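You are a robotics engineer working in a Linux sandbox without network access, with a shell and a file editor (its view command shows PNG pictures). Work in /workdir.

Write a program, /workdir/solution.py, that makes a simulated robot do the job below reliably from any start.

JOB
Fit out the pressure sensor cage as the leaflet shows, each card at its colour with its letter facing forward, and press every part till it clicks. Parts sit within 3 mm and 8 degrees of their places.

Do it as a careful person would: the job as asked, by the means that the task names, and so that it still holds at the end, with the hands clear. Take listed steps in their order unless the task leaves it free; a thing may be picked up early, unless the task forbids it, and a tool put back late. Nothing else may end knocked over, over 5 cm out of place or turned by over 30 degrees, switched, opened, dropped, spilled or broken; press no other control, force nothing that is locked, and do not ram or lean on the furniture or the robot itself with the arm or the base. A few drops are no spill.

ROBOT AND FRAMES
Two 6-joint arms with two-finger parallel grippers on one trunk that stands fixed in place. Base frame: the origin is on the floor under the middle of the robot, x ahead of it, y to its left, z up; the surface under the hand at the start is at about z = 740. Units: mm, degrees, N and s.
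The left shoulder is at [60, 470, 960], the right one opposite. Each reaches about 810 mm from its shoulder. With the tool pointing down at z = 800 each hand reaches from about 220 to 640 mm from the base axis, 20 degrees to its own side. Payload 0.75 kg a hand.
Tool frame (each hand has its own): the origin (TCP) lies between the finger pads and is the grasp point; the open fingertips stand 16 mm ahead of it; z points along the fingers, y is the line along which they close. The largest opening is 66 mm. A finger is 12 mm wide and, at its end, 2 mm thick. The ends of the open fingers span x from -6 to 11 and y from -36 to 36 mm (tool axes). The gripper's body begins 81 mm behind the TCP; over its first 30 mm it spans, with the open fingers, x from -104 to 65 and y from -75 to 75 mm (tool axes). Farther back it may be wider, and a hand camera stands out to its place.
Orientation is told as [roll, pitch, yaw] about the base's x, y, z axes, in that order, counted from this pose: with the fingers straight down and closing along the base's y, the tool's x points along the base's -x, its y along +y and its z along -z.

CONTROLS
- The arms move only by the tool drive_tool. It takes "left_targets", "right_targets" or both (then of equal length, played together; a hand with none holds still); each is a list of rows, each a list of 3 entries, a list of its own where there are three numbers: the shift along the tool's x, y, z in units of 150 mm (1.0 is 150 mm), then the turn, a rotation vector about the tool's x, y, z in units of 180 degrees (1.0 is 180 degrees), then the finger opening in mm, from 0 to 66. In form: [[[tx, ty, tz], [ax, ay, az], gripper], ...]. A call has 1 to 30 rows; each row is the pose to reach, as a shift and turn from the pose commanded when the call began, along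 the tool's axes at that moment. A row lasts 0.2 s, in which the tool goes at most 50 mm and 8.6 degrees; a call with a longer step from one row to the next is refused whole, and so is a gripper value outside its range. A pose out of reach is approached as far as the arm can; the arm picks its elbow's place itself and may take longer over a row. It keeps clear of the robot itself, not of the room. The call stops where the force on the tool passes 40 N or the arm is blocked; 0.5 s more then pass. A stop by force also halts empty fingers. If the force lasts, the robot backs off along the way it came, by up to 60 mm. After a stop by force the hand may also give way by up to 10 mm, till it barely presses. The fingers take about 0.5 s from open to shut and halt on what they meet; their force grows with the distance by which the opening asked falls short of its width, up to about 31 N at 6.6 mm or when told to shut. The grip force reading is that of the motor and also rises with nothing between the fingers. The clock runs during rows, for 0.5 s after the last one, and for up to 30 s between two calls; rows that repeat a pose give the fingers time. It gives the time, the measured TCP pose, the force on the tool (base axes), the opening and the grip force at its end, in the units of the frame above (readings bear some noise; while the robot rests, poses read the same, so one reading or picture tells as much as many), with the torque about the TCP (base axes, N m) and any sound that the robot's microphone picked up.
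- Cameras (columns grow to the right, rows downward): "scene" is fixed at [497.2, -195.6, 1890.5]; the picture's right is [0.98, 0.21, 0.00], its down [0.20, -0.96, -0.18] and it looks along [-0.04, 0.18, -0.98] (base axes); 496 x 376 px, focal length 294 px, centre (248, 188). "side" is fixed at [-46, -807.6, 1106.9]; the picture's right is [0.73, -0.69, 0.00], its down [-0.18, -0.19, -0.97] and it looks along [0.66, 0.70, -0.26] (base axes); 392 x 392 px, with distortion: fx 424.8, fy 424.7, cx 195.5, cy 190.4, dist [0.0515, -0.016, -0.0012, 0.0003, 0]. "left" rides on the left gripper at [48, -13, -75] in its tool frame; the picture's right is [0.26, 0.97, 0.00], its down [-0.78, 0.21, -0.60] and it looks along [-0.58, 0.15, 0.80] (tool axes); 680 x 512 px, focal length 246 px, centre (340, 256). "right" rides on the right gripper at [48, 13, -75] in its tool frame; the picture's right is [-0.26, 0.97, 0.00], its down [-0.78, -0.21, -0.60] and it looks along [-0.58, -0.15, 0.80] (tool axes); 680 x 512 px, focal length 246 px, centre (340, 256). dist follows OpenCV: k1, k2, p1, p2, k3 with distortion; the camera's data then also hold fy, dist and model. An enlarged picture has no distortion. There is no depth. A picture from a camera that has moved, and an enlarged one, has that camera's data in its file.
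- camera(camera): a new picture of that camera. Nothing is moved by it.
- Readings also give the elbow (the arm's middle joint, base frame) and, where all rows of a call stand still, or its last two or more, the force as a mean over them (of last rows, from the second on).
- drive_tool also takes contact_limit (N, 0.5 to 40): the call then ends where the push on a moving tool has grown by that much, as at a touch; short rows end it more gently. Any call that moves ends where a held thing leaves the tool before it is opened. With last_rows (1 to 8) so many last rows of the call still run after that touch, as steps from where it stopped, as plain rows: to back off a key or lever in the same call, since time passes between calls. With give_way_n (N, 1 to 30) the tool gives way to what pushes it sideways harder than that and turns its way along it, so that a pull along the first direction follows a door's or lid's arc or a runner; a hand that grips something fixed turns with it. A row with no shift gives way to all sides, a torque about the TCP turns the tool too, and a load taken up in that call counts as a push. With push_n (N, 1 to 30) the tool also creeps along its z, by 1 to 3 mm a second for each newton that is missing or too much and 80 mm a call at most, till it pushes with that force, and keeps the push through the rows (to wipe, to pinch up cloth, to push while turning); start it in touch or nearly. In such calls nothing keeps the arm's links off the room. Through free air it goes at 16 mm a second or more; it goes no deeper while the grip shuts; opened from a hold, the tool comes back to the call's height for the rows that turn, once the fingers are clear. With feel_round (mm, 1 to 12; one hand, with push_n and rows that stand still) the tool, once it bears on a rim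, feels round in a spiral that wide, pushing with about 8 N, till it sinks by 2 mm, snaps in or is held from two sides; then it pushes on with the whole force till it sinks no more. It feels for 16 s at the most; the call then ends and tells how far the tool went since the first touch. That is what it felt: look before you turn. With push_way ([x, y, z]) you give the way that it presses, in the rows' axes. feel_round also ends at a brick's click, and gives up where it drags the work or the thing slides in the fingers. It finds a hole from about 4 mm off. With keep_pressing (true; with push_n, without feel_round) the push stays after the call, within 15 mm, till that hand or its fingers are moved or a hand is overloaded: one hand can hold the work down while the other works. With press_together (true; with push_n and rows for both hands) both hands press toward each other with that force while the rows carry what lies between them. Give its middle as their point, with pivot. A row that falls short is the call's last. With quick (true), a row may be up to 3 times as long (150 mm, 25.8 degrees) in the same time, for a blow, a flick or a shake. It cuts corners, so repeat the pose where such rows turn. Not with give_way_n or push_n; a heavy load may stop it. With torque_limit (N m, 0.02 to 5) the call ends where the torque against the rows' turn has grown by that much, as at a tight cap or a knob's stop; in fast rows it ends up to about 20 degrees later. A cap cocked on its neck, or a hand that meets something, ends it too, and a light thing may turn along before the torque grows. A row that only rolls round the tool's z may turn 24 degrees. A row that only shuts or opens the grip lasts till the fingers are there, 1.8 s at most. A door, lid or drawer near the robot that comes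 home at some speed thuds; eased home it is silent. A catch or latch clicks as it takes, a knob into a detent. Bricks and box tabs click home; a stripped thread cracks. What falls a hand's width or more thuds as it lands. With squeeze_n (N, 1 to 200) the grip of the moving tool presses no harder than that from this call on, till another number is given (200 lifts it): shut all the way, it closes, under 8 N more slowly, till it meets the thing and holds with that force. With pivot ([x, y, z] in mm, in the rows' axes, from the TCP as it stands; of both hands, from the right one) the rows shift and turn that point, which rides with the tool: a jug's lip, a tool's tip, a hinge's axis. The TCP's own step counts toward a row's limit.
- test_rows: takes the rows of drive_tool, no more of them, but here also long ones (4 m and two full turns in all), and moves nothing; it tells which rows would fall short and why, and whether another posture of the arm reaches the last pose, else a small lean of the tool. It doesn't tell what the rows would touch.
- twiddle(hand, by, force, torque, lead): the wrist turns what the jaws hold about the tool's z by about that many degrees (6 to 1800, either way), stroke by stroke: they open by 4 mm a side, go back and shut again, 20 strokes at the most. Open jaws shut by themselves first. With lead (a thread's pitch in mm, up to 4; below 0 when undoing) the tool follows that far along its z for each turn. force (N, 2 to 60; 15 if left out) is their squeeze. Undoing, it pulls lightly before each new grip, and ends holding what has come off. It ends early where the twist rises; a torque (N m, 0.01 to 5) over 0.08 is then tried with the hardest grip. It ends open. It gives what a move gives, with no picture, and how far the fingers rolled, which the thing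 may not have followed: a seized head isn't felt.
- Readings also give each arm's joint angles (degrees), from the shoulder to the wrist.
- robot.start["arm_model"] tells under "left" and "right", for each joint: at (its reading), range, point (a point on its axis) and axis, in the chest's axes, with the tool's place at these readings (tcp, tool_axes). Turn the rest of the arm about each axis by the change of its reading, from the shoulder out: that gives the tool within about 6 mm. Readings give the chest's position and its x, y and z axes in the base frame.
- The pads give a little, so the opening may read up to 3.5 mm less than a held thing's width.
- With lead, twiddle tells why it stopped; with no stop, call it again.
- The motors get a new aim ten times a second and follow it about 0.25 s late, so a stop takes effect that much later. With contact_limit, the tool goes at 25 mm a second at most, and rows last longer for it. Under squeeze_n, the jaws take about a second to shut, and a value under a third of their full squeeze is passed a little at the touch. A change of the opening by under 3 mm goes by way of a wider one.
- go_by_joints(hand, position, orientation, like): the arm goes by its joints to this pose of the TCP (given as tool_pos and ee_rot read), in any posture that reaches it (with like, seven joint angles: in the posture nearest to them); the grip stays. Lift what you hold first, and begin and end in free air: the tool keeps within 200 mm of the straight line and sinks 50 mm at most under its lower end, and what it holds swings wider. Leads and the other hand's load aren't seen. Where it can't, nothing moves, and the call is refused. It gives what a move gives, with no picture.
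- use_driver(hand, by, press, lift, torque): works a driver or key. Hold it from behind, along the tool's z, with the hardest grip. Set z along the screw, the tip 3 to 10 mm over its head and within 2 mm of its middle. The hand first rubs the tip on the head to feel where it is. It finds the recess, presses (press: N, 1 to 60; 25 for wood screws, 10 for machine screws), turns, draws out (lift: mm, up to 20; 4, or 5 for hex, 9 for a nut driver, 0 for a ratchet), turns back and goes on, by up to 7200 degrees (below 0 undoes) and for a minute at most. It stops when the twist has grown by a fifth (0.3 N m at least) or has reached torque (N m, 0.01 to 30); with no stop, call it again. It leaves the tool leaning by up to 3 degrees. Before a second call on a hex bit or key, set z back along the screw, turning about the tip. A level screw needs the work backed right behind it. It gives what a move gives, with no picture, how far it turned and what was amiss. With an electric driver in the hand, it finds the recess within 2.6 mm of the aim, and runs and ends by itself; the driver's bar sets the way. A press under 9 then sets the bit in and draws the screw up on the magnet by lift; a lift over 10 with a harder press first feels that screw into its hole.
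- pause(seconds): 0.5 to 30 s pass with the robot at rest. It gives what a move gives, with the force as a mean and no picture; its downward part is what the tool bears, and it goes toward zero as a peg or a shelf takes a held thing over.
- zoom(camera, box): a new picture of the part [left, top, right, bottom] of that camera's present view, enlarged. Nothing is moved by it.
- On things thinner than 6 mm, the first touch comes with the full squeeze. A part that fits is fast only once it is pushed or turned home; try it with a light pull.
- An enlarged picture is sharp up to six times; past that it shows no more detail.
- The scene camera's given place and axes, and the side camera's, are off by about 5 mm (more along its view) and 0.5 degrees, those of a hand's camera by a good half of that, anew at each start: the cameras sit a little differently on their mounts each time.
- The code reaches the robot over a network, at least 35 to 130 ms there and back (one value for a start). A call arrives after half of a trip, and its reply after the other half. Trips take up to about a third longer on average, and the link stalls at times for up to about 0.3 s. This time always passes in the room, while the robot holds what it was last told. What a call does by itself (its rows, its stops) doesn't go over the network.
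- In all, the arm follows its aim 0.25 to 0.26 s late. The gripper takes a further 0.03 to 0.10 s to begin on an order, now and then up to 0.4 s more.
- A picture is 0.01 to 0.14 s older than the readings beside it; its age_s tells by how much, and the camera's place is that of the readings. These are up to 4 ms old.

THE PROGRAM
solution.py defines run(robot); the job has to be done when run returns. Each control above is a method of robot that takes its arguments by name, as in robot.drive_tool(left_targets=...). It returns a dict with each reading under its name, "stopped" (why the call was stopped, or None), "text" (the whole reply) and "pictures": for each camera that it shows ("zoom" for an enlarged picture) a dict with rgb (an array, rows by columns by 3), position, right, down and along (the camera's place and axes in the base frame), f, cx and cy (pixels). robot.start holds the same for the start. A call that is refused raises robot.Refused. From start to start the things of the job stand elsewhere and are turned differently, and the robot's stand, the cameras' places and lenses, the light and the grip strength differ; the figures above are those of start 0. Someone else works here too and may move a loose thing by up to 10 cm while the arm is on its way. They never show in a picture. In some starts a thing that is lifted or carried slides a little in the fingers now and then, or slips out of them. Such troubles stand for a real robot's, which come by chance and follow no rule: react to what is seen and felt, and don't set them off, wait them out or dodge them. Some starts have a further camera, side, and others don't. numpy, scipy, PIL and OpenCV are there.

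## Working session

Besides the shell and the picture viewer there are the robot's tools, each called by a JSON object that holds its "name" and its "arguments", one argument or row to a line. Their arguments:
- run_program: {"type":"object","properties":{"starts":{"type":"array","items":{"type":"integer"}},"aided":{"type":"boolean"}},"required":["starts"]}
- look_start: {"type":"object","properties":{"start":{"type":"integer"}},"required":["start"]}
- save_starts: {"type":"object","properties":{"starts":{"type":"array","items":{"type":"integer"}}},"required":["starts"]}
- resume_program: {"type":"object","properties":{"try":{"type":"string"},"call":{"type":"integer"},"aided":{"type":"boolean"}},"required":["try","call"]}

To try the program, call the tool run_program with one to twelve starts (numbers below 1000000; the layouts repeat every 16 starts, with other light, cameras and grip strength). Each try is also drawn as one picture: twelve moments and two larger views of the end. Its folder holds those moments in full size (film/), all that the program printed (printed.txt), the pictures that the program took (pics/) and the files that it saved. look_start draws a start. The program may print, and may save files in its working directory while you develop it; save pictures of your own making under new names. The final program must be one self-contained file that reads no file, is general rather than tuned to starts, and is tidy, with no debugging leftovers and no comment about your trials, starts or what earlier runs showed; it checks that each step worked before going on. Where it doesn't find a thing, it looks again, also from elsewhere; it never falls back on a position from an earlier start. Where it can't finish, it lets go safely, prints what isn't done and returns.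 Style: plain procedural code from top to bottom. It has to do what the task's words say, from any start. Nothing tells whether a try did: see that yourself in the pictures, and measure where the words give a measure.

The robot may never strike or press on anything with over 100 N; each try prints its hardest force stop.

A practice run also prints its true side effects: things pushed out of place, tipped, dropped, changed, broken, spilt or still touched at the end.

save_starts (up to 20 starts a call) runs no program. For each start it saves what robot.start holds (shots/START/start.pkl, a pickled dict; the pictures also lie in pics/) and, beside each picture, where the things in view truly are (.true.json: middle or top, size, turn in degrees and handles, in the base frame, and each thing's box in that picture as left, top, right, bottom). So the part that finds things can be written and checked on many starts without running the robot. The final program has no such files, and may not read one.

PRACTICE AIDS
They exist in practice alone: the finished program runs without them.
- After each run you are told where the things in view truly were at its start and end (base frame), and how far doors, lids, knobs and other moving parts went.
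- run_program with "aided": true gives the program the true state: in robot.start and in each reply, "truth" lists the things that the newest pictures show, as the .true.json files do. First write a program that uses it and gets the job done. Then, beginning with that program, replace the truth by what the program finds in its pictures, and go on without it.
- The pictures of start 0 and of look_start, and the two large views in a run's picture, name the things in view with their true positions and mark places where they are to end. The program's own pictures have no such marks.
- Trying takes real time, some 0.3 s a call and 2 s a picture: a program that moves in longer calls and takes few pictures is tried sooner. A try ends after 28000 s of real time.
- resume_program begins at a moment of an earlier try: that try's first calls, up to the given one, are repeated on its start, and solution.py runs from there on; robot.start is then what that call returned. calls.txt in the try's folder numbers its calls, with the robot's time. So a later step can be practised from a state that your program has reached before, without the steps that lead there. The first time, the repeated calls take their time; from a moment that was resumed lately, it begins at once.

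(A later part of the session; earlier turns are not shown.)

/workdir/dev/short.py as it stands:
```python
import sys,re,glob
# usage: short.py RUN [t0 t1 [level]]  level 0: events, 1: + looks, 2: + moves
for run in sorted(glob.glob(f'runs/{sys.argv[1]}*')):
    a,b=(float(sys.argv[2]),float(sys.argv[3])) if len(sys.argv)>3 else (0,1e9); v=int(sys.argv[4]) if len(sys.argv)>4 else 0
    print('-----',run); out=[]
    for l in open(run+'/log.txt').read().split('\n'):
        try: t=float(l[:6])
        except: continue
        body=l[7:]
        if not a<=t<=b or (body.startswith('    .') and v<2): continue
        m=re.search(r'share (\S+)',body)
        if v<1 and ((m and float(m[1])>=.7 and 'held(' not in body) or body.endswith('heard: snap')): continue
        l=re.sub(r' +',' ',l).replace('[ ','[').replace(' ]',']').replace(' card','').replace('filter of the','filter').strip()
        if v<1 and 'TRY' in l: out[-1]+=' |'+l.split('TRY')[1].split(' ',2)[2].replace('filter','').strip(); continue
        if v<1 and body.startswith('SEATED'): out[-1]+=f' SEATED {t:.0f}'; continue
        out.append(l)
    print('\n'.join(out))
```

```bash
cd /workdir && grep -h "would meet" runs/02[4-8]*/log.txt | cut -c1-200 | head -3; grep -c "would meet" runs/02[4-8]*/log.txt | grep -v ":0"; grep -n "1212.1" -B1 -A3 runs/028_start56/log.txt | cut -c1-150 | head; python dev/short.py 028_start56 1164 1200 1 | cut -c1-170; python dev/short.py 028_start56 1440 1480 1 | cut -c1-170; python dev/short.py 028_start59 420 442 1 | cut -c1-170; python dev/short.py 028_start59 1139 1179 1 | cut -c1-170; tail -c 600 runs/028_start56/printed.txt | head -3
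```

```text
 788.0   ! drive_tool right hand out of reach, approached as far as the arm can: row 1 (row 1: the arm would meet the robot's body; 
 788.9   ! drive_tool right hand out of reach, approached as far as the arm can: row 1 (row 1: the arm would meet the robot's body; 
 789.6   ! drive_tool right hand out of reach, approached as far as the arm can: row 1 (row 1: the arm would meet the robot's body; 
runs/024_start32/log.txt:7
runs/026_start54/log.txt:2
runs/028_start56/log.txt:5
901-1211.0     . r push/leave_in_seat 2 [339.9 131.8 840.7] F [-3.5 -8.4  6. ] w 19.6 
902:1212.1     . r set_opening/let_go 2 [338.9 130.9 832.1] F [-1.1 -4.6  2.5] w 34.5 
903:1212.1   ! drive_tool right hand out of reach, approached as far as the arm can: row 1 (row 1: the arm would meet the robot's body; 
904-1212.9     . r move/back_off 4 [336.4 129.  829.6] F [ 1.9  4.9 -1.1] w 34.5 
905-1212.9 SEATED filter of the red card
906-1212.9   ! drive_tool heard: pop stopped in row 5 (right hand): the force on the tool passed its limit at 40 N (the readings are from after the
----- runs/028_start56
1164.4 TRUTH filter red [([533.0, -362.0, 765.0], 0), ([654.0, -428.0, 757.0], 0), ([553.0, -437.0, 757.0], 0), ([433.0, -124.0, 751.0], 90)]
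1164.4 #136 FIND scene filter:[437 -126 750]
1170.8 #137 inspect filter red share 0.74 moved [-0. 1.2 1. 0.1 0.3 0.] at [452. -132.2 751.5] up -0.0
1175.8 #138 inspect filter red share 0.84 moved [0.1 1.3 0.8 0.3 0.6 -0.2] at [452.1 -132.2 751.3] up 0.0
1175.8 INSPECTED filter red (array([437., -125., 751.]), array([-1., -0., 0.]))
1175.8 == filter red right cost 32 final True w 21 tilts 25 65 to [338. 130.] (4s, real 1473)
1182.8 #139 look filter red share 0.88 moved [0.3 -0.3 0. 0. 0.1 0.2] at [452.4 -132.5 751.3] up 0.01
----- runs/028_start56
1444.3 #168 inspect filter green share 0.83 moved [-1. 0.4 1. -0.7 -0. -1.6] at [569.9 -22.1 751.5] up -0.0
1444.3 INSPECTED filter green (array([568., -5., 752.]), array([-1., 0., -0.]))
1444.3 == filter green left cost 63 final True w 21 tilts 33 61 to [340. 51.] (85s, real 1947)
1479.2 ! drive_tool stopped in row 18 (left hand): the force on the tool passed its limit at 40 N (the readings are from after the
----- runs/028_start59
424.4 #62 inspect lock bar share 0.85 moved [-1.4 0.5 4.8 1.3 1.9 -0.] at [702.9 -246.2 746.3] up 1.0
424.4 INSPECTED lock bar (array([704., -246., 763.]), array([0. , -0.06, 1.]))
424.4 == lock bar right cost 61 final False w 11.6 tilts 31 35 to [270. -293.] (11s, real 521)
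441.9 #63 look lock bar share 0.94 moved [-0.2 -0. 1. 0.2 0.4 -0.] at [702.7 -246.2 747.3] up 1.0
----- runs/028_start59
1139.5 TRUTH filter blue [([441.0, -214.0, 751.0], 92)]
1139.5 #140 FIND scene filter:[437 -219 751]
1145.8 #141 inspect filter blue share 0.84 moved [-1.3 0.5 0.7 -0.2 0.5 -2.2] at [449.2 -209. 751.4] up -0.0
1145.8 INSPECTED filter blue (array([435., -218., 751.]), array([-1., -0., -0.]))
1145.8 == filter blue right cost 54 final True w 21 tilts 29 65 to [351. -33.] (96s, real 1646)
1178.2 #142 look filter blue share 0.92 moved [-0.3 0.5 0.5 0.3 -0.5 -0.1] at [448.9 -208.5 751.9] up -0.01
card is not to be found.
Trouble: the filter of the blue card is not to be found.
Trouble: the filter of the blue card is not to be found.
```

```bash
cd /workdir && ls && wc -l src/*.py
```

```text
__pycache__
dev
pics
runs
shots
solution.py
src
start0
   67 src/10_geom.py
  145 src/20_model.py
  137 src/30_vision.py
  193 src/40_parts.py
  221 src/50_arm.py
   92 src/55_room.py
  166 src/60_look.py
  264 src/65_find.py
  107 src/70_plan.py
  178 src/80_handle.py
  190 src/85_fit.py
   90 src/88_cage.py
   74 src/90_job.py
 1924 total
```

```bash
cd /workdir && cat src/10_geom.py src/20_model.py
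```

```text
import re
from functools import lru_cache
from itertools import groupby, product
from types import SimpleNamespace

import cv2
import numpy as np
from scipy.optimize import least_squares
from scipy.spatial.transform import Rotation

# ---------------------------------------------------------------- poses
# A pose is a 4 x 4 matrix; lengths are in mm and angles in degrees.

X, Y, Z = np.eye(3)
DOWN = np.diag([-1.0, 1.0, -1.0])  # tool axes with the fingers straight down
inv = np.linalg.inv
norm = np.linalg.norm


def unit(v):
    v = np.asarray(v, float)
    return v / np.maximum(norm(v, axis=-1, keepdims=True), 1e-9)


def turn(vector):
    return Rotation.from_rotvec(vector, degrees=True).as_matrix()


def turn_of(R):
    return Rotation.from_matrix(R[:3, :3]).as_rotvec(degrees=True)


def pose(p=(0, 0, 0), R=None):
    T = np.eye(4)
    T[:3, 3] = p
    if R is not None:
        T[:3, :3] = R
    return T


def flat_pose(x, y, z, yaw=0.0):
    return pose((x, y, z), turn(Z * yaw))


def yaw_of(T):
    return np.degrees(np.arctan2(T[1, 0], T[0, 0]))


def apply(T, points):
    return np.asarray(points, float) @ T[:3, :3].T + T[:3, 3]


def from_six(d):
    return pose(d[:3], turn(d[3:6]))


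def to_six(T):
    return np.r_[T[:3, 3], turn_of(T)]


def angle_between(a, b):
    return np.degrees(np.arccos(np.clip(np.sum(unit(a) * unit(b), -1), -1, 1)))


def wrap(angle, period=360.0):
    return (angle + period / 2) % period - period / 2


# ---------------------------------------------------------------- shape models
# A model holds solids (for hiding) and sample points on its edges (for fitting).
# Each sample is a row: point, tangent, the two faces' normals, rounding, hue, weight.

PLAIN = np.zeros(3)


def hue_of(rgb):
    v = np.log(np.asarray(rgb, float) + 25)
    return unit(v - v.mean())


def edge_rows(points, tangent, n1, n2, rounding=0.0, hue=PLAIN, weight=1.0):
    count = len(points)
    parts = [points, tangent, n1, n2, [rounding], hue, [weight]]
    return np.hstack([np.broadcast_to(np.asarray(a, float), (count, np.shape(a)[-1])) for a in parts])


def line_rows(a, b, n1, n2, spacing, **look):
    a, b = np.asarray(a, float), np.asarray(b, float)
    count = max(2, int(round(norm(b - a) / spacing)))
    t = (np.arange(count)[:, None] + 0.5) / count
    return edge_rows(a + t * (b - a), unit(b - a), n1, n2, **look)


def ring_rows(x, y, z, radius, up, spacing, flat=False, **look):
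    a = np.linspace(0, 2 * np.pi, max(12, int(2 * np.pi * radius / spacing)), endpoint=False)
    out = np.stack([np.cos(a), np.sin(a), 0 * a], 1)
    rounding = look.get("rounding", 0.0)
    points = [x, y, z - up * rounding] + (radius - rounding) * out
    return edge_rows(points, np.cross(Z, out), up * Z, out * (1e-3 if flat else 1), **look)


def new_model(spacing):
    return {"spacing": spacing, "boxes": [], "tubes": [], "rows": [], "marks": []}


def add_box(model, xs, ys, zs, rounding=0.0, edges=True, **look):
    lo, hi = np.sort(np.array([xs, ys, zs], float), 1).T
    model["boxes"].append((lo, hi, rounding))
    for k in range(3 if edges else 0):
        i, j = (k + 1) % 3, (k + 2) % 3
        for si in (-1, 1):
            for sj in (-1, 1):
                a, b = lo + rounding, hi - rounding
                a[i] = b[i] = b[i] if si > 0 else a[i]
                a[j] = b[j] = b[j] if sj > 0 else a[j]
                n1, n2 = si * np.eye(3)[i], sj * np.eye(3)[j]
                model["rows"].append(line_rows(a, b, n1, n2, model["spacing"], rounding=rounding, **look))


def add_tube(model, x, y, zs, radii, rounding=0.0, **look):
    radii = np.broadcast_to(radii, 2)
    model["tubes"].append((x, y, *zs, *radii, rounding, look))
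    for z, radius, up in zip(zs, radii, (-1, 1)):
        model["rows"].append(ring_rows(x, y, z, radius, up, model["spacing"], rounding=rounding, **look))


def add_label(model, centre, u, v, **look):
    """A flat rectangle with half sides u and v that faces along u x v."""
    centre, u, v = (np.asarray(a, float) for a in (centre, u, v))
    face = unit(np.cross(u, v))
    for out, along in ((u, v), (-u, v), (v, u), (-v, u)):
        ends = centre + out - along, centre + out + along
        model["marks"].append(line_rows(*ends, face, 1e-3 * unit(out), model["spacing"], **look))


def add_spot(model, x, y, z, radius, up=1, **look):
    model["marks"].append(ring_rows(x, y, z, radius, up, model["spacing"], flat=True, **look))


def distances(model, points):
    """How far each point is from the model's solids (below 0 inside them)."""
    nearest = np.full(len(points), np.inf)
    excesses = [np.maximum(lo - points, points - hi) for lo, hi, _ in model["boxes"]]
    for x, y, z0, z1, r0, r1, _, _ in model["tubes"]:
        z = points[:, 2]
        radial = norm(points[:, :2] - (x, y), axis=1) - np.interp(z, (z0, z1), (r0, r1))
        excesses.append(np.c_[radial, np.maximum(z0 - z, z - z1)])
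    for excess in excesses:
        nearest = np.minimum(nearest, norm(np.maximum(excess, 0), axis=1) + np.minimum(excess.max(1), 0))
    return nearest


def finish_model(model):
    """Drops the edges that are buried or lie flush with a neighbour."""
    rows = np.vstack(model["rows"])
    n1, n2 = rows[:, 6:9], rows[:, 9:12]
    corner = rows[:, :3] + rows[:, 12:13] * (n1 + n2)
    filled = sum(distances(model, corner + 0.3 * (a * n1 + b * n2)) < 0 for a in (-1, 1) for b in (-1, 1))
    model["rows"] = np.vstack([rows[(filled <= 1) | (filled == 3)]] + model["marks"])
    model["corners"] = corner
    extremes = np.vstack([corner] + [box[:2] for box in model["boxes"]])
    model["bounds"], model["radius"] = np.array([extremes.min(0), extremes.max(0)]), norm(extremes, axis=1).max()
    return model


def hidden_by(model, points, eye):
    """Which points the model's solids hide from the eye (all in the model's frame)."""
    ray = eye - points
    ray[np.abs(ray) < 1e-9] = 1e-9
    hit = np.zeros(len(points), bool)
    for lo, hi, rounding in model["boxes"]:
        slack = 0.12 + 0.32 * rounding
        a, b = (lo + slack - points) / ray, (hi - slack - points) / ray
        hit |= np.maximum(np.minimum(a, b).max(1), 0) < np.minimum(np.maximum(a, b).min(1), 1)
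    for x, y, z0, z1, r0, r1, rounding, _ in model["tubes"]:
        slack = 0.12 + 0.32 * rounding
        a, b = (z0 + slack - points[:, 2]) / ray[:, 2], (z1 - slack - points[:, 2]) / ray[:, 2]
        first, last = np.maximum(np.minimum(a, b), 0), np.minimum(np.maximum(a, b), 1)
        start, way = points[:, :2] - (x, y), ray[:, :2]
        t = np.clip(-np.sum(start * way, 1) / np.sum(way * way, 1), first, last)
        hit |= (first < last) & (norm(start + t[:, None] * way, axis=1) < min(r0, r1) - slack)
    return hit


def outline(model, eye):
    """The edges that face the eye: points, outward directions, hues and weights."""
    rows = [model["rows"]]
    for x, y, z0, z1, r0, r1, rounding, look in model["tubes"]:
        to_eye = eye[:2] - (x, y)
        slope = (r1 - r0) / (z1 - z0)
        cosine = (r0 + slope * (eye[2] - z0)) / max(norm(to_eye), 1e-6)
        for side in (-1, 1) if abs(cosine) < 0.95 else ():
            a = np.arctan2(to_eye[1], to_eye[0]) + side * np.arccos(cosine)
            out = np.array([np.cos(a), np.sin(a), 0])
            ends = [x, y, z0 + rounding] + r0 * out, [x, y, z1 - rounding] + r1 * out
            rows.append(line_rows(*ends, unit(eye - ends[0]), out, model["spacing"], **look))
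    rows = np.vstack(rows)
    points, tangent, n1, n2 = (rows[:, k:k + 3] for k in (0, 3, 6, 9))
    view = unit(eye - points)
    face1, face2 = np.sum(n1 * view, 1), np.sum(n2 * view, 1)
    flat = norm(n2, axis=1) < 0.5
    crease = (np.minimum(face1, face2) > 0.02) & ~flat
    out = unit(np.cross(tangent, view))
    out *= np.where(np.sum(out * np.where(flat[:, None], n2, n1 + n2), 1) < 0, -1, 1)[:, None]
    points = points + rows[:, 12:13] * np.where(crease[:, None], unit(n1 + n2), out)
    hue = np.where(crease[:, None], 0, rows[:, 13:16])
    weight = rows[:, 16] * np.where(crease, 0.6 / (1 + rows[:, 12]), 1)
    seen = np.where(flat, face1 > 0.15, np.maximum(face1, face2) > 0.05)
    seen &= (np.abs(np.sum(tangent * view, 1)) < 0.97) & (weight > 0)
    seen[seen] = ~hidden_by(model, points[seen] + 0.3 * view[seen], eye)
    return points[seen], out[seen], hue[seen], weight[seen]
```

```bash
cd /workdir && cat src/30_vision.py src/40_parts.py
```

```text
# ---------------------------------------------------------------- fitting models to pictures
# A view is a picture with its lens; poses of things are given in the camera's frame here.


def make_view(picture):
    rgb = cv2.GaussianBlur(picture["rgb"].astype(np.float32), (0, 0), 0.8)
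    return {"rgb": rgb, "f": picture["f"], "c": np.array([picture["cx"], picture["cy"]]) - 0.5}


def project(view, points):
    return view["c"] + view["f"] * points[..., :2] / np.maximum(points[..., 2:], 1.0)


def visible_edges(view, model, T, others=()):
    """Edge samples of the model at T that show in the view: points (model frame), pixels, normals, hues, weights."""
    points, out, hue, weight = outline(model, inv(T)[:3, 3])
    in_camera = apply(T, points)
    pixels = project(view, in_camera)
    normals = unit(project(view, apply(T, points + 0.01 * out)) - pixels)
    height, width = view["rgb"].shape[:2]
    seen = np.all((pixels > 4) & (pixels < (width - 5, height - 5)), 1) & (in_camera[:, 2] > 15)
    for other, place in others:
        back = inv(place)
        nearer = in_camera[seen] - 0.5 * unit(in_camera[seen])
        seen[seen] = ~hidden_by(other, apply(back, nearer), back[:3, 3])
    return points[seen], pixels[seen], normals[seen], hue[seen], weight[seen]


def edge_peaks(view, pixels, normals, hue, reach):
    """Offsets (pixels, along the normals) and strengths (0 to 1) of the edges near each sample."""
    steps = np.arange(-reach - 2, reach + 3, dtype=np.float32)
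    profile = 0
    for side in (-1.3, 0, 1.3):
        at = pixels[:, None] + steps[:, None] * normals[:, None] + side * (normals[:, None, ::-1] * (1, -1))
        profile = profile + cv2.remap(view["rgb"], at.astype(np.float32), None, cv2.INTER_LINEAR,
                                      borderMode=cv2.BORDER_REPLICATE) / 3
    outer, inner = profile[:, 2:], profile[:, :-2]
    change = (inner - outer) / (0.5 * (inner + outer) + 25)
    tinted = norm(hue, axis=1)[:, None] > 0
    strength = np.where(tinted, 1.5 * np.einsum("nlc,nc->nl", change, hue), norm(change, axis=2) / 1.7)
    sharp = norm(inner - outer, axis=2)
    before, middle, after = sharp[:, :-2], sharp[:, 1:-1], sharp[:, 2:]
    peak = (middle >= before) & (middle > after)
    offsets = steps[2:-2] + np.where(peak, 0.5 * (before - after) / np.minimum(before - 2 * middle + after, -1e-6), 0)
    strength = np.maximum(strength[:, 1:-1] - 0.008, 0) * peak
    return offsets, strength / (strength + 0.06)


def pixel_jacobian(view, T, points, normals):
    """How each sample moves along its normal for a small shift and turn in the model's frame."""
    p = apply(T, points)
    along = view["f"] / p[:, 2:] * np.c_[normals, -np.sum(normals * p[:, :2], 1) / p[:, 2]] @ T[:3, :3]
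    return np.c_[along, np.radians(np.cross(points, along))]


def fit_pose(view, model, T, prior, spread, reach, others=()):
    """Pulls the model's edges onto the picture's edges, from reach (mm) away at the most.

    The pose is held near the prior by its covariance (spread). Gives the pose, the information matrix
    of the picture alone, the share of edges that were found, and the evidence, which grows with their number.
    """
    stiffness = inv(spread)
    for stage in (1.0, 0.45, 0.2, 0.0):
        points, pixels, normals, hue, weight = visible_edges(view, model, T, others)
        if len(points) < 6:
            return SimpleNamespace(pose=T, information=np.zeros((6, 6)), share=0.0, evidence=-np.inf)
        scale = view["f"] / np.median(apply(T, points)[:, 2])
        finest = max(0.8, 0.16 * scale)
        width = max(finest, 0.5 * stage * reach * scale)
        offsets, strength = edge_peaks(view, pixels, normals, hue, int(2.5 * width) + 2)
        for shrink in (1.0, 1.0, 0.8, 0.65, 0.5):
            now = np.sum((project(view, apply(T, points)) - pixels) * normals, 1)
            sigma = max(finest, width * shrink)
            gaps = offsets - now[:, None]
            likely = strength * np.exp(-0.5 * (gaps / sigma) ** 2)
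            mass = likely.sum(1)
            gap = np.sum(likely * gaps, 1) / (mass + 1e-9)
            trust = weight * mass / (mass + 0.25) / (6 * max(sigma, 0.25 * scale) ** 2)
            J = pixel_jacobian(view, T, points, normals)
            information = J.T @ (trust[:, None] * J)
            pull = J.T @ (trust * gap) - stiffness @ to_six(inv(prior) @ T)
            T = T @ from_six(np.linalg.solve(information + stiffness, pull))
    share = weight @ np.minimum(likely.max(1) / 0.3, 1) / weight.sum() * min(1, len(points) / 40)
    return SimpleNamespace(pose=T, information=information, share=share, evidence=(share - 0.55) * weight.sum())


def likeliest(fits):
    return max(fits, key=lambda fit: fit.evidence)


def response_maps(view, hues, shrink):
    """Edge strength for each hue and each of 16 directions, on a reduced picture."""
    small = cv2.resize(view["rgb"], None, fx=1 / shrink, fy=1 / shrink, interpolation=cv2.INTER_AREA)
    logs = np.log(small + 25)
    gx, gy = (cv2.Sobel(logs, cv2.CV_32F, *d, scale=0.25) for d in ((1, 0), (0, 1)))
    maps = {}
    for key, hue in enumerate(hues):
        a, b = (1.5 * g @ hue.astype(np.float32) if hue.any() else g.mean(2) for g in (gx, gy))
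        size = np.hypot(a, b) + 1e-6
        for k in range(16):
            along = -(a * np.float32(np.cos(k * np.pi / 8)) + b * np.float32(np.sin(k * np.pi / 8))) / size
            along = np.maximum(along, 0) if hue.any() else np.abs(along)
            value = along ** 6 * size / (size + 0.08)
            maps[key, k] = cv2.GaussianBlur(cv2.dilate(value, np.ones((2, 2), np.uint8)), (3, 3), 0.7)
    return maps


def search_pose(view, model, guesses, span, others, grain):
    """Slides each guess (base frame) on its level by up to span mm, to where it suits the picture; gives the best first."""
    camera, centre = view["pose"], model["bounds"].mean(0)
    scale = view["f"] / max(apply(inv(camera) @ guesses[0], centre)[2], 20)
    shrink = max(1.0, grain * scale)
    reach = int(span * scale / shrink) + 1
    hues = np.unique(np.vstack([PLAIN, model["rows"][:, 13:16]]), axis=0)
    maps = {key: np.pad(m, reach + 1, constant_values=0.1) for key, m in response_maps(view, hues, shrink).items()}
    away = np.hypot(*np.mgrid[-reach:reach + 1, -reach:reach + 1]) / reach
    results = []
    for guess, T in zip(guesses, inv(camera) @ guesses):
        _, pixels, normals, hue, weight = visible_edges(view, model, T, others)
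        if len(pixels) < 8:
            continue
        chosen = slice(None, None, len(pixels) // 400 + 1)
        cells = ((pixels[chosen] + 0.5) / shrink).astype(int) + 1
        bins = np.round(np.arctan2(normals[chosen, 1], normals[chosen, 0]) * 8 / np.pi).astype(int) % 16
        keys = np.argmin(norm(hue[chosen, None] - hues, axis=2), 1)
        score = np.zeros(away.shape, np.float32)
        for (u, v), k, key, w in zip(cells, bins, keys, weight[chosen]):
            score += np.float32(w) * maps[key, k][v:v + 2 * reach + 1, u:u + 2 * reach + 1]
        score *= (1 - 0.1 * away ** 2) / weight[chosen].sum()
        row, column = np.unravel_index(score.argmax(), score.shape)
        middle = apply(T, centre)
        shift = np.array([column - reach, row - reach, 0]) * shrink * middle[2] / view["f"]
        before, after = np.array([middle, middle + shift]) @ camera[:3, :3].T
        results.append((score.max() * weight.sum() ** 0.4, pose(after * before[2] / after[2] - before) @ guess))
    return [T for _, T in sorted(results, key=lambda pair: -pair[0])]


# ---------------------------------------------------------------- the things of the job

RGB = {"red": (190, 40, 35), "yellow": (220, 180, 25), "green": (35, 140, 65), "blue": (30, 70, 185),
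       "orange": (215, 95, 30), "purple": (105, 50, 150), "board": (70, 105, 140), "brass": (170, 130, 55)}
# What the colours look like from above, beside a table of grey 140.
SHADE = {"red": (129, 35, 32), "yellow": (163, 136, 31), "green": (33, 94, 52), "blue": (33, 62, 138),
         "orange": (180, 92, 45), "purple": (92, 58, 135), "board": (66, 88, 114), "black": (34, 36, 40),
         "white": (195, 199, 207), "grey": (100, 107, 122)}
HUE = {name: hue_of(rgb) for name, rgb in RGB.items()}
DARK, BRIGHT = -np.ones(3) / 2.6, np.ones(3) / 2.6


@lru_cache(maxsize=None)
def finger_model(opening):
    """Both fingers in the tool frame, as stacked boxes that hide what lies behind them."""
    model = new_model(2.0)
    for side in (-1, 1):
        def across(*ys):
            return side * (opening / 2 + np.array(ys))
        for z in np.arange(16.0, -58, -5.3):
            back = 20.5 - z
            add_box(model, (-2 - 0.365 * back, 9 + 0.2 * back), across(0.1 * back - 0.9, min(2.4 + 0.445 * back, 27)),
                    (z - 5.6, z), edges=False)
        add_box(model, (10, 25), across(4.5, 27), (-59, -38), edges=False)
        add_box(model, (10, 28.5), across(5, 27), (-57, -44), edges=False)
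        add_box(model, (-22, 22), across(5, 28), (-80, -57), edges=False)
    return model


# The cage's frame: on the table under the plate's middle, x toward its back, y to the left.
SLOT_X, PLATE_TOP, RACK_TOP = 7.3, 14.0, 34.8
SLOT_Y = {"red": 70.05, "yellow": 37.05, "green": 4.0, "blue": -29.0, "black": -66.05}
PIN_X, PIN_Y, COLLAR_TOP, PIN_TOP = -16.9, 93.0, 39.8, 51.5
SOCKET_Y, SOCKET_TOP, HOLDER_TOP = 120.2, 25.7, 31.3
CARD_TOP, NIPPLE_X, BOARD_TOP = 66.0, 12.0, 8.0


def cage_model():
    model = new_model(3.5)
    add_box(model, (-55.2, 55.2), (-140, 140), (0.5, PLATE_TOP), rounding=1.4)
    rack = (PLATE_TOP, RACK_TOP)
    add_box(model, (-33, -27.5), (-100, 100), rack)
    add_box(model, (42.4, 48.1), (-100, 100), rack)
    ends = [100]
    for name, y in SLOT_Y.items():
        half = 13.75 if name == "black" else 9.75
        ends += [y + half, y - half]
        add_label(model, (-44.3, y, PLATE_TOP + 0.1), 8.15 * X, (half + 1.1) * Y, hue=HUE.get(name, DARK), weight=1.5)
        for side in (-1, 1):
            strip = [(x, y + 4 * side, PLATE_TOP + 0.1) for x in (-16, 30)]
            model["marks"].append(line_rows(*strip, Z, 1e-3 * side * Y, 3.5, hue=DARK, weight=0.5))
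    for wall in np.reshape(ends + [-100], (6, 2)):
        add_box(model, (-27.5, 42.4), wall, rack)
    socket = (PLATE_TOP, SOCKET_TOP)
    for side in (-1, 1):
        add_box(model, SLOT_X + side * np.array([16.9, 21.1]), (SOCKET_Y - 13, SOCKET_Y + 13), socket)
        add_box(model, (SLOT_X - 16.9, SLOT_X + 16.9), SOCKET_Y + side * np.array([8.75, 13]), socket)
        add_tube(model, PIN_X, side * PIN_Y, (RACK_TOP, COLLAR_TOP), 5.7, weight=0.6)
        add_tube(model, PIN_X, side * PIN_Y, (COLLAR_TOP, PIN_TOP - 0.6), 3.0, rounding=1.0, weight=0.6)
    add_tube(model, SLOT_X, -SOCKET_Y, (PLATE_TOP, HOLDER_TOP), 10.35, hue=DARK)
    add_spot(model, SLOT_X, -SOCKET_Y, HOLDER_TOP + 0.1, 4.6, hue=DARK)
    return finish_model(model)


def board_model(side):
    """The left board (side 1) has rails for the cards, the right one pegs and a block."""
    model = new_model(5.0)
    add_box(model, (-120, 120), (-130, 130), (0, BOARD_TOP), rounding=1.0, hue=HUE["board"])
    add_label(model, (-110.5, 0, BOARD_TOP + 0.1), 6.2 * X, 55 * Y, weight=0.5)
    if side > 0:
        for y in (113, 87, 63, 37, 13, -13, -37, -63, -85, -119):
            add_box(model, (-14, 34), (y - 2, y + 2), (BOARD_TOP, 20), edges=False)
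    else:
        add_box(model, (-77, -53), (-67, -43), (BOARD_TOP, 26), edges=False)
        for y in (90, 30, -30, -90):
            add_box(model, (2.5, 7.5), (y - 2.5, y + 2.5), (BOARD_TOP, 15), edges=False)
    return finish_model(model)


# The parts' frames: at the middle of the foot, with the axes that they have in the cage.


def card_model(colour):
    model = new_model(2.0)
    half, look = (13, {"hue": DARK, "rounding": 2.2}) if colour == "black" else (9, {"hue": HUE[colour], "rounding": 1.7})
    add_box(model, (-34, 34), (-half, half), (0, 26), **look)
    add_box(model, (-10, 34), (-half, half), (18, CARD_TOP), **look)
    add_label(model, (-10.1, 0, 51), 10 * Z, 7 * Y, hue=BRIGHT)
    if colour == "black":
        add_spot(model, 2, 0, CARD_TOP + 0.3, 2, hue=HUE["green"])
        add_spot(model, 12, 0, CARD_TOP + 0.3, 2, hue=HUE["orange"])
    else:
        add_tube(model, NIPPLE_X, 0, (CARD_TOP, CARD_TOP + 8), 3, rounding=0.7)
    return finish_model(model)


def bar_model():
    model = new_model(3.0)
    add_box(model, (-7, 7), (-104, 104), (0, 8.2))
    add_box(model, (-5.8, 5.8), (-12.7, 12.7), (7.2, 33.5), rounding=2.3, hue=DARK, weight=2.0)
    for side in (-1, 1):
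        add_spot(model, 0, side * PIN_Y, 8.25, 3.65)
    return finish_model(model)


@lru_cache(maxsize=None)
def filter_model():
    model = new_model(1.2)
    add_tube(model, 0, 0, (0, 11.3), 6.55)
    add_tube(model, 0, 0, (11.3, 21.6), 10.5, rounding=0.5)
    add_tube(model, 0, 0, (21.6, 24.5), (10, 2.85), weight=0.3)
    add_tube(model, 0, 0, (24.5, 27.8), 2.85, weight=0.5)
    add_tube(model, 0, 0, (27.8, 33.4), (3.45, 2.3), weight=0.5)
    return finish_model(model)


def terminal_model():
    model = new_model(1.5)
    add_box(model, (-16, 16), (-8, 8), (0, 35.7), rounding=1.6, hue=HUE["orange"])
    for x in (-9.5, 0, 9.5):
        add_spot(model, x, 0, 36.15, 3, hue=-HUE["orange"])
    return finish_model(model)


def fuse_model():
    model = new_model(1.2)
    add_tube(model, 0, 0, (0, 16), 4, weight=0.5)
    add_tube(model, 0, 0, (16, 34), 9.5, rounding=1.0, hue=HUE["purple"])
    return finish_model(model)


def platform_model():
    model = new_model(200.0)
    add_box(model, (-300, 178), (-620, 620), (700, 838))
    return finish_model(model)


def tip_model():
    """The outlines of the wide open fingers' tips, as the hand's camera sees them."""
    model = new_model(1.5)
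    front, edge, rear = np.array([(8.52, 33, 15.39), (8.32, 34.79, 15.39), (-1.33, 32.83, 14.96)])
    heel, knuckle, middle = np.array([(-23.19, 38.96, -45), (15.83, 51.58, -22.4), (0, 41, -12)])
    for side in (-1, 1):
        for a, b in ((front, rear), (rear, heel), (edge, knuckle), (edge, front)):
            a, b, inner = np.array([a, b, middle]) * (1, side, 1)
            face = unit(np.array([48, 0, -75]) - a)
            out = unit(np.cross(b - a, face))
            out *= np.sign(out @ (a - inner))
            model["rows"].append(line_rows(a, b, face, 1e-3 * out, np.sqrt(norm(b - a) / 3), hue=DARK))
    return finish_model(model)


def new_thing(name, model, colour, **more):
    usual = {"pose": None, "last": np.array([400.0, 0, 740]), "sure": False, "seated": False, "side": 0,
             "hints": [], "big": model["radius"] > 140, "turns": [0], "rests": [np.eye(4)]}
    return SimpleNamespace(name=name, model=model, colour=colour, **{**usual, **more})


def new_part(name, model, colour, seat, depth, force, grips, rests, turns=(0,)):
    """A part goes depth mm into its seat (cage frame) under that force, and looks the same after each of its turns.

    A grip is the point between the pads, the closing axis, the width and a cost.
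    A rest is a turn from upright in which the part can lie.
    """
    rests = [pose(R=turn(v)) for v in [0 * Z] + rests]
    rests = [pose(-Z * apply(T, model["corners"])[:, 2].min()) @ T for T in rests]
    return new_thing(name, model, colour, seat=flat_pose(*seat), depth=depth, force=force, grips=grips, holds=None,
                     rests=rests, turns=list(turns))


def new_parts():
    """The parts in the leaflet's order."""
    parts, round_part = [], range(0, 360, 15)
    for colour, y in SLOT_Y.items():
        thickness = 26 if colour == "black" else 18
        grips = [((8, 0, 58), Y, thickness, 0), ((12, 0, 56), X, 44, 12), ((-20, 0, 13), Z, 26, 25),
                 ((-20, 0, 13), Y, thickness, 25), ((22, 0, 16), Y, thickness, 25)]
        parts.append(new_part(colour + " card", card_model(colour), colour, (SLOT_X, y, PLATE_TOP),
                              RACK_TOP - PLATE_TOP, 24, grips, [90 * X, -90 * X, 90 * Y]))
    grips = [((0, 0, 23), Y, 25.4, 0), ((0, 0, 23), X, 11.6, 6), ((0, 45, 4), X, 14, 25), ((0, -45, 4), X, 14, 25)]
    parts.append(new_part("lock bar", bar_model(), "black", (PIN_X, 0, COLLAR_TOP), PIN_TOP - COLLAR_TOP, 22,
                          grips, [92 * Y], (0, 180)))
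    for colour in list(SLOT_Y)[:4]:
        seat = SLOT_X + NIPPLE_X, SLOT_Y[colour], PLATE_TOP + CARD_TOP
        parts.append(new_part(f"filter of the {colour} card", filter_model(), "white", seat, 8, 13,
                              [((0, 0, 16.5), Y, 21, 0)], [90 * Y], round_part))
    grips = [((0, 0, 26), Y, 16, 0), ((0, 0, 26), X, 32, 3)]
    parts.append(new_part("terminal block", terminal_model(), "orange", (SLOT_X, SOCKET_Y, PLATE_TOP),
                          SOCKET_TOP - PLATE_TOP, 17, grips, [90 * X, 90 * Y, 180 * X], (0, 180)))
    parts.append(new_part("fuse carrier", fuse_model(), "purple", (SLOT_X, -SOCKET_Y, HOLDER_TOP - 16), 16, 19,
                          [((0, 0, 26), Y, 19, 0)], [90 * Y, 180 * Y], round_part))
    return parts
```

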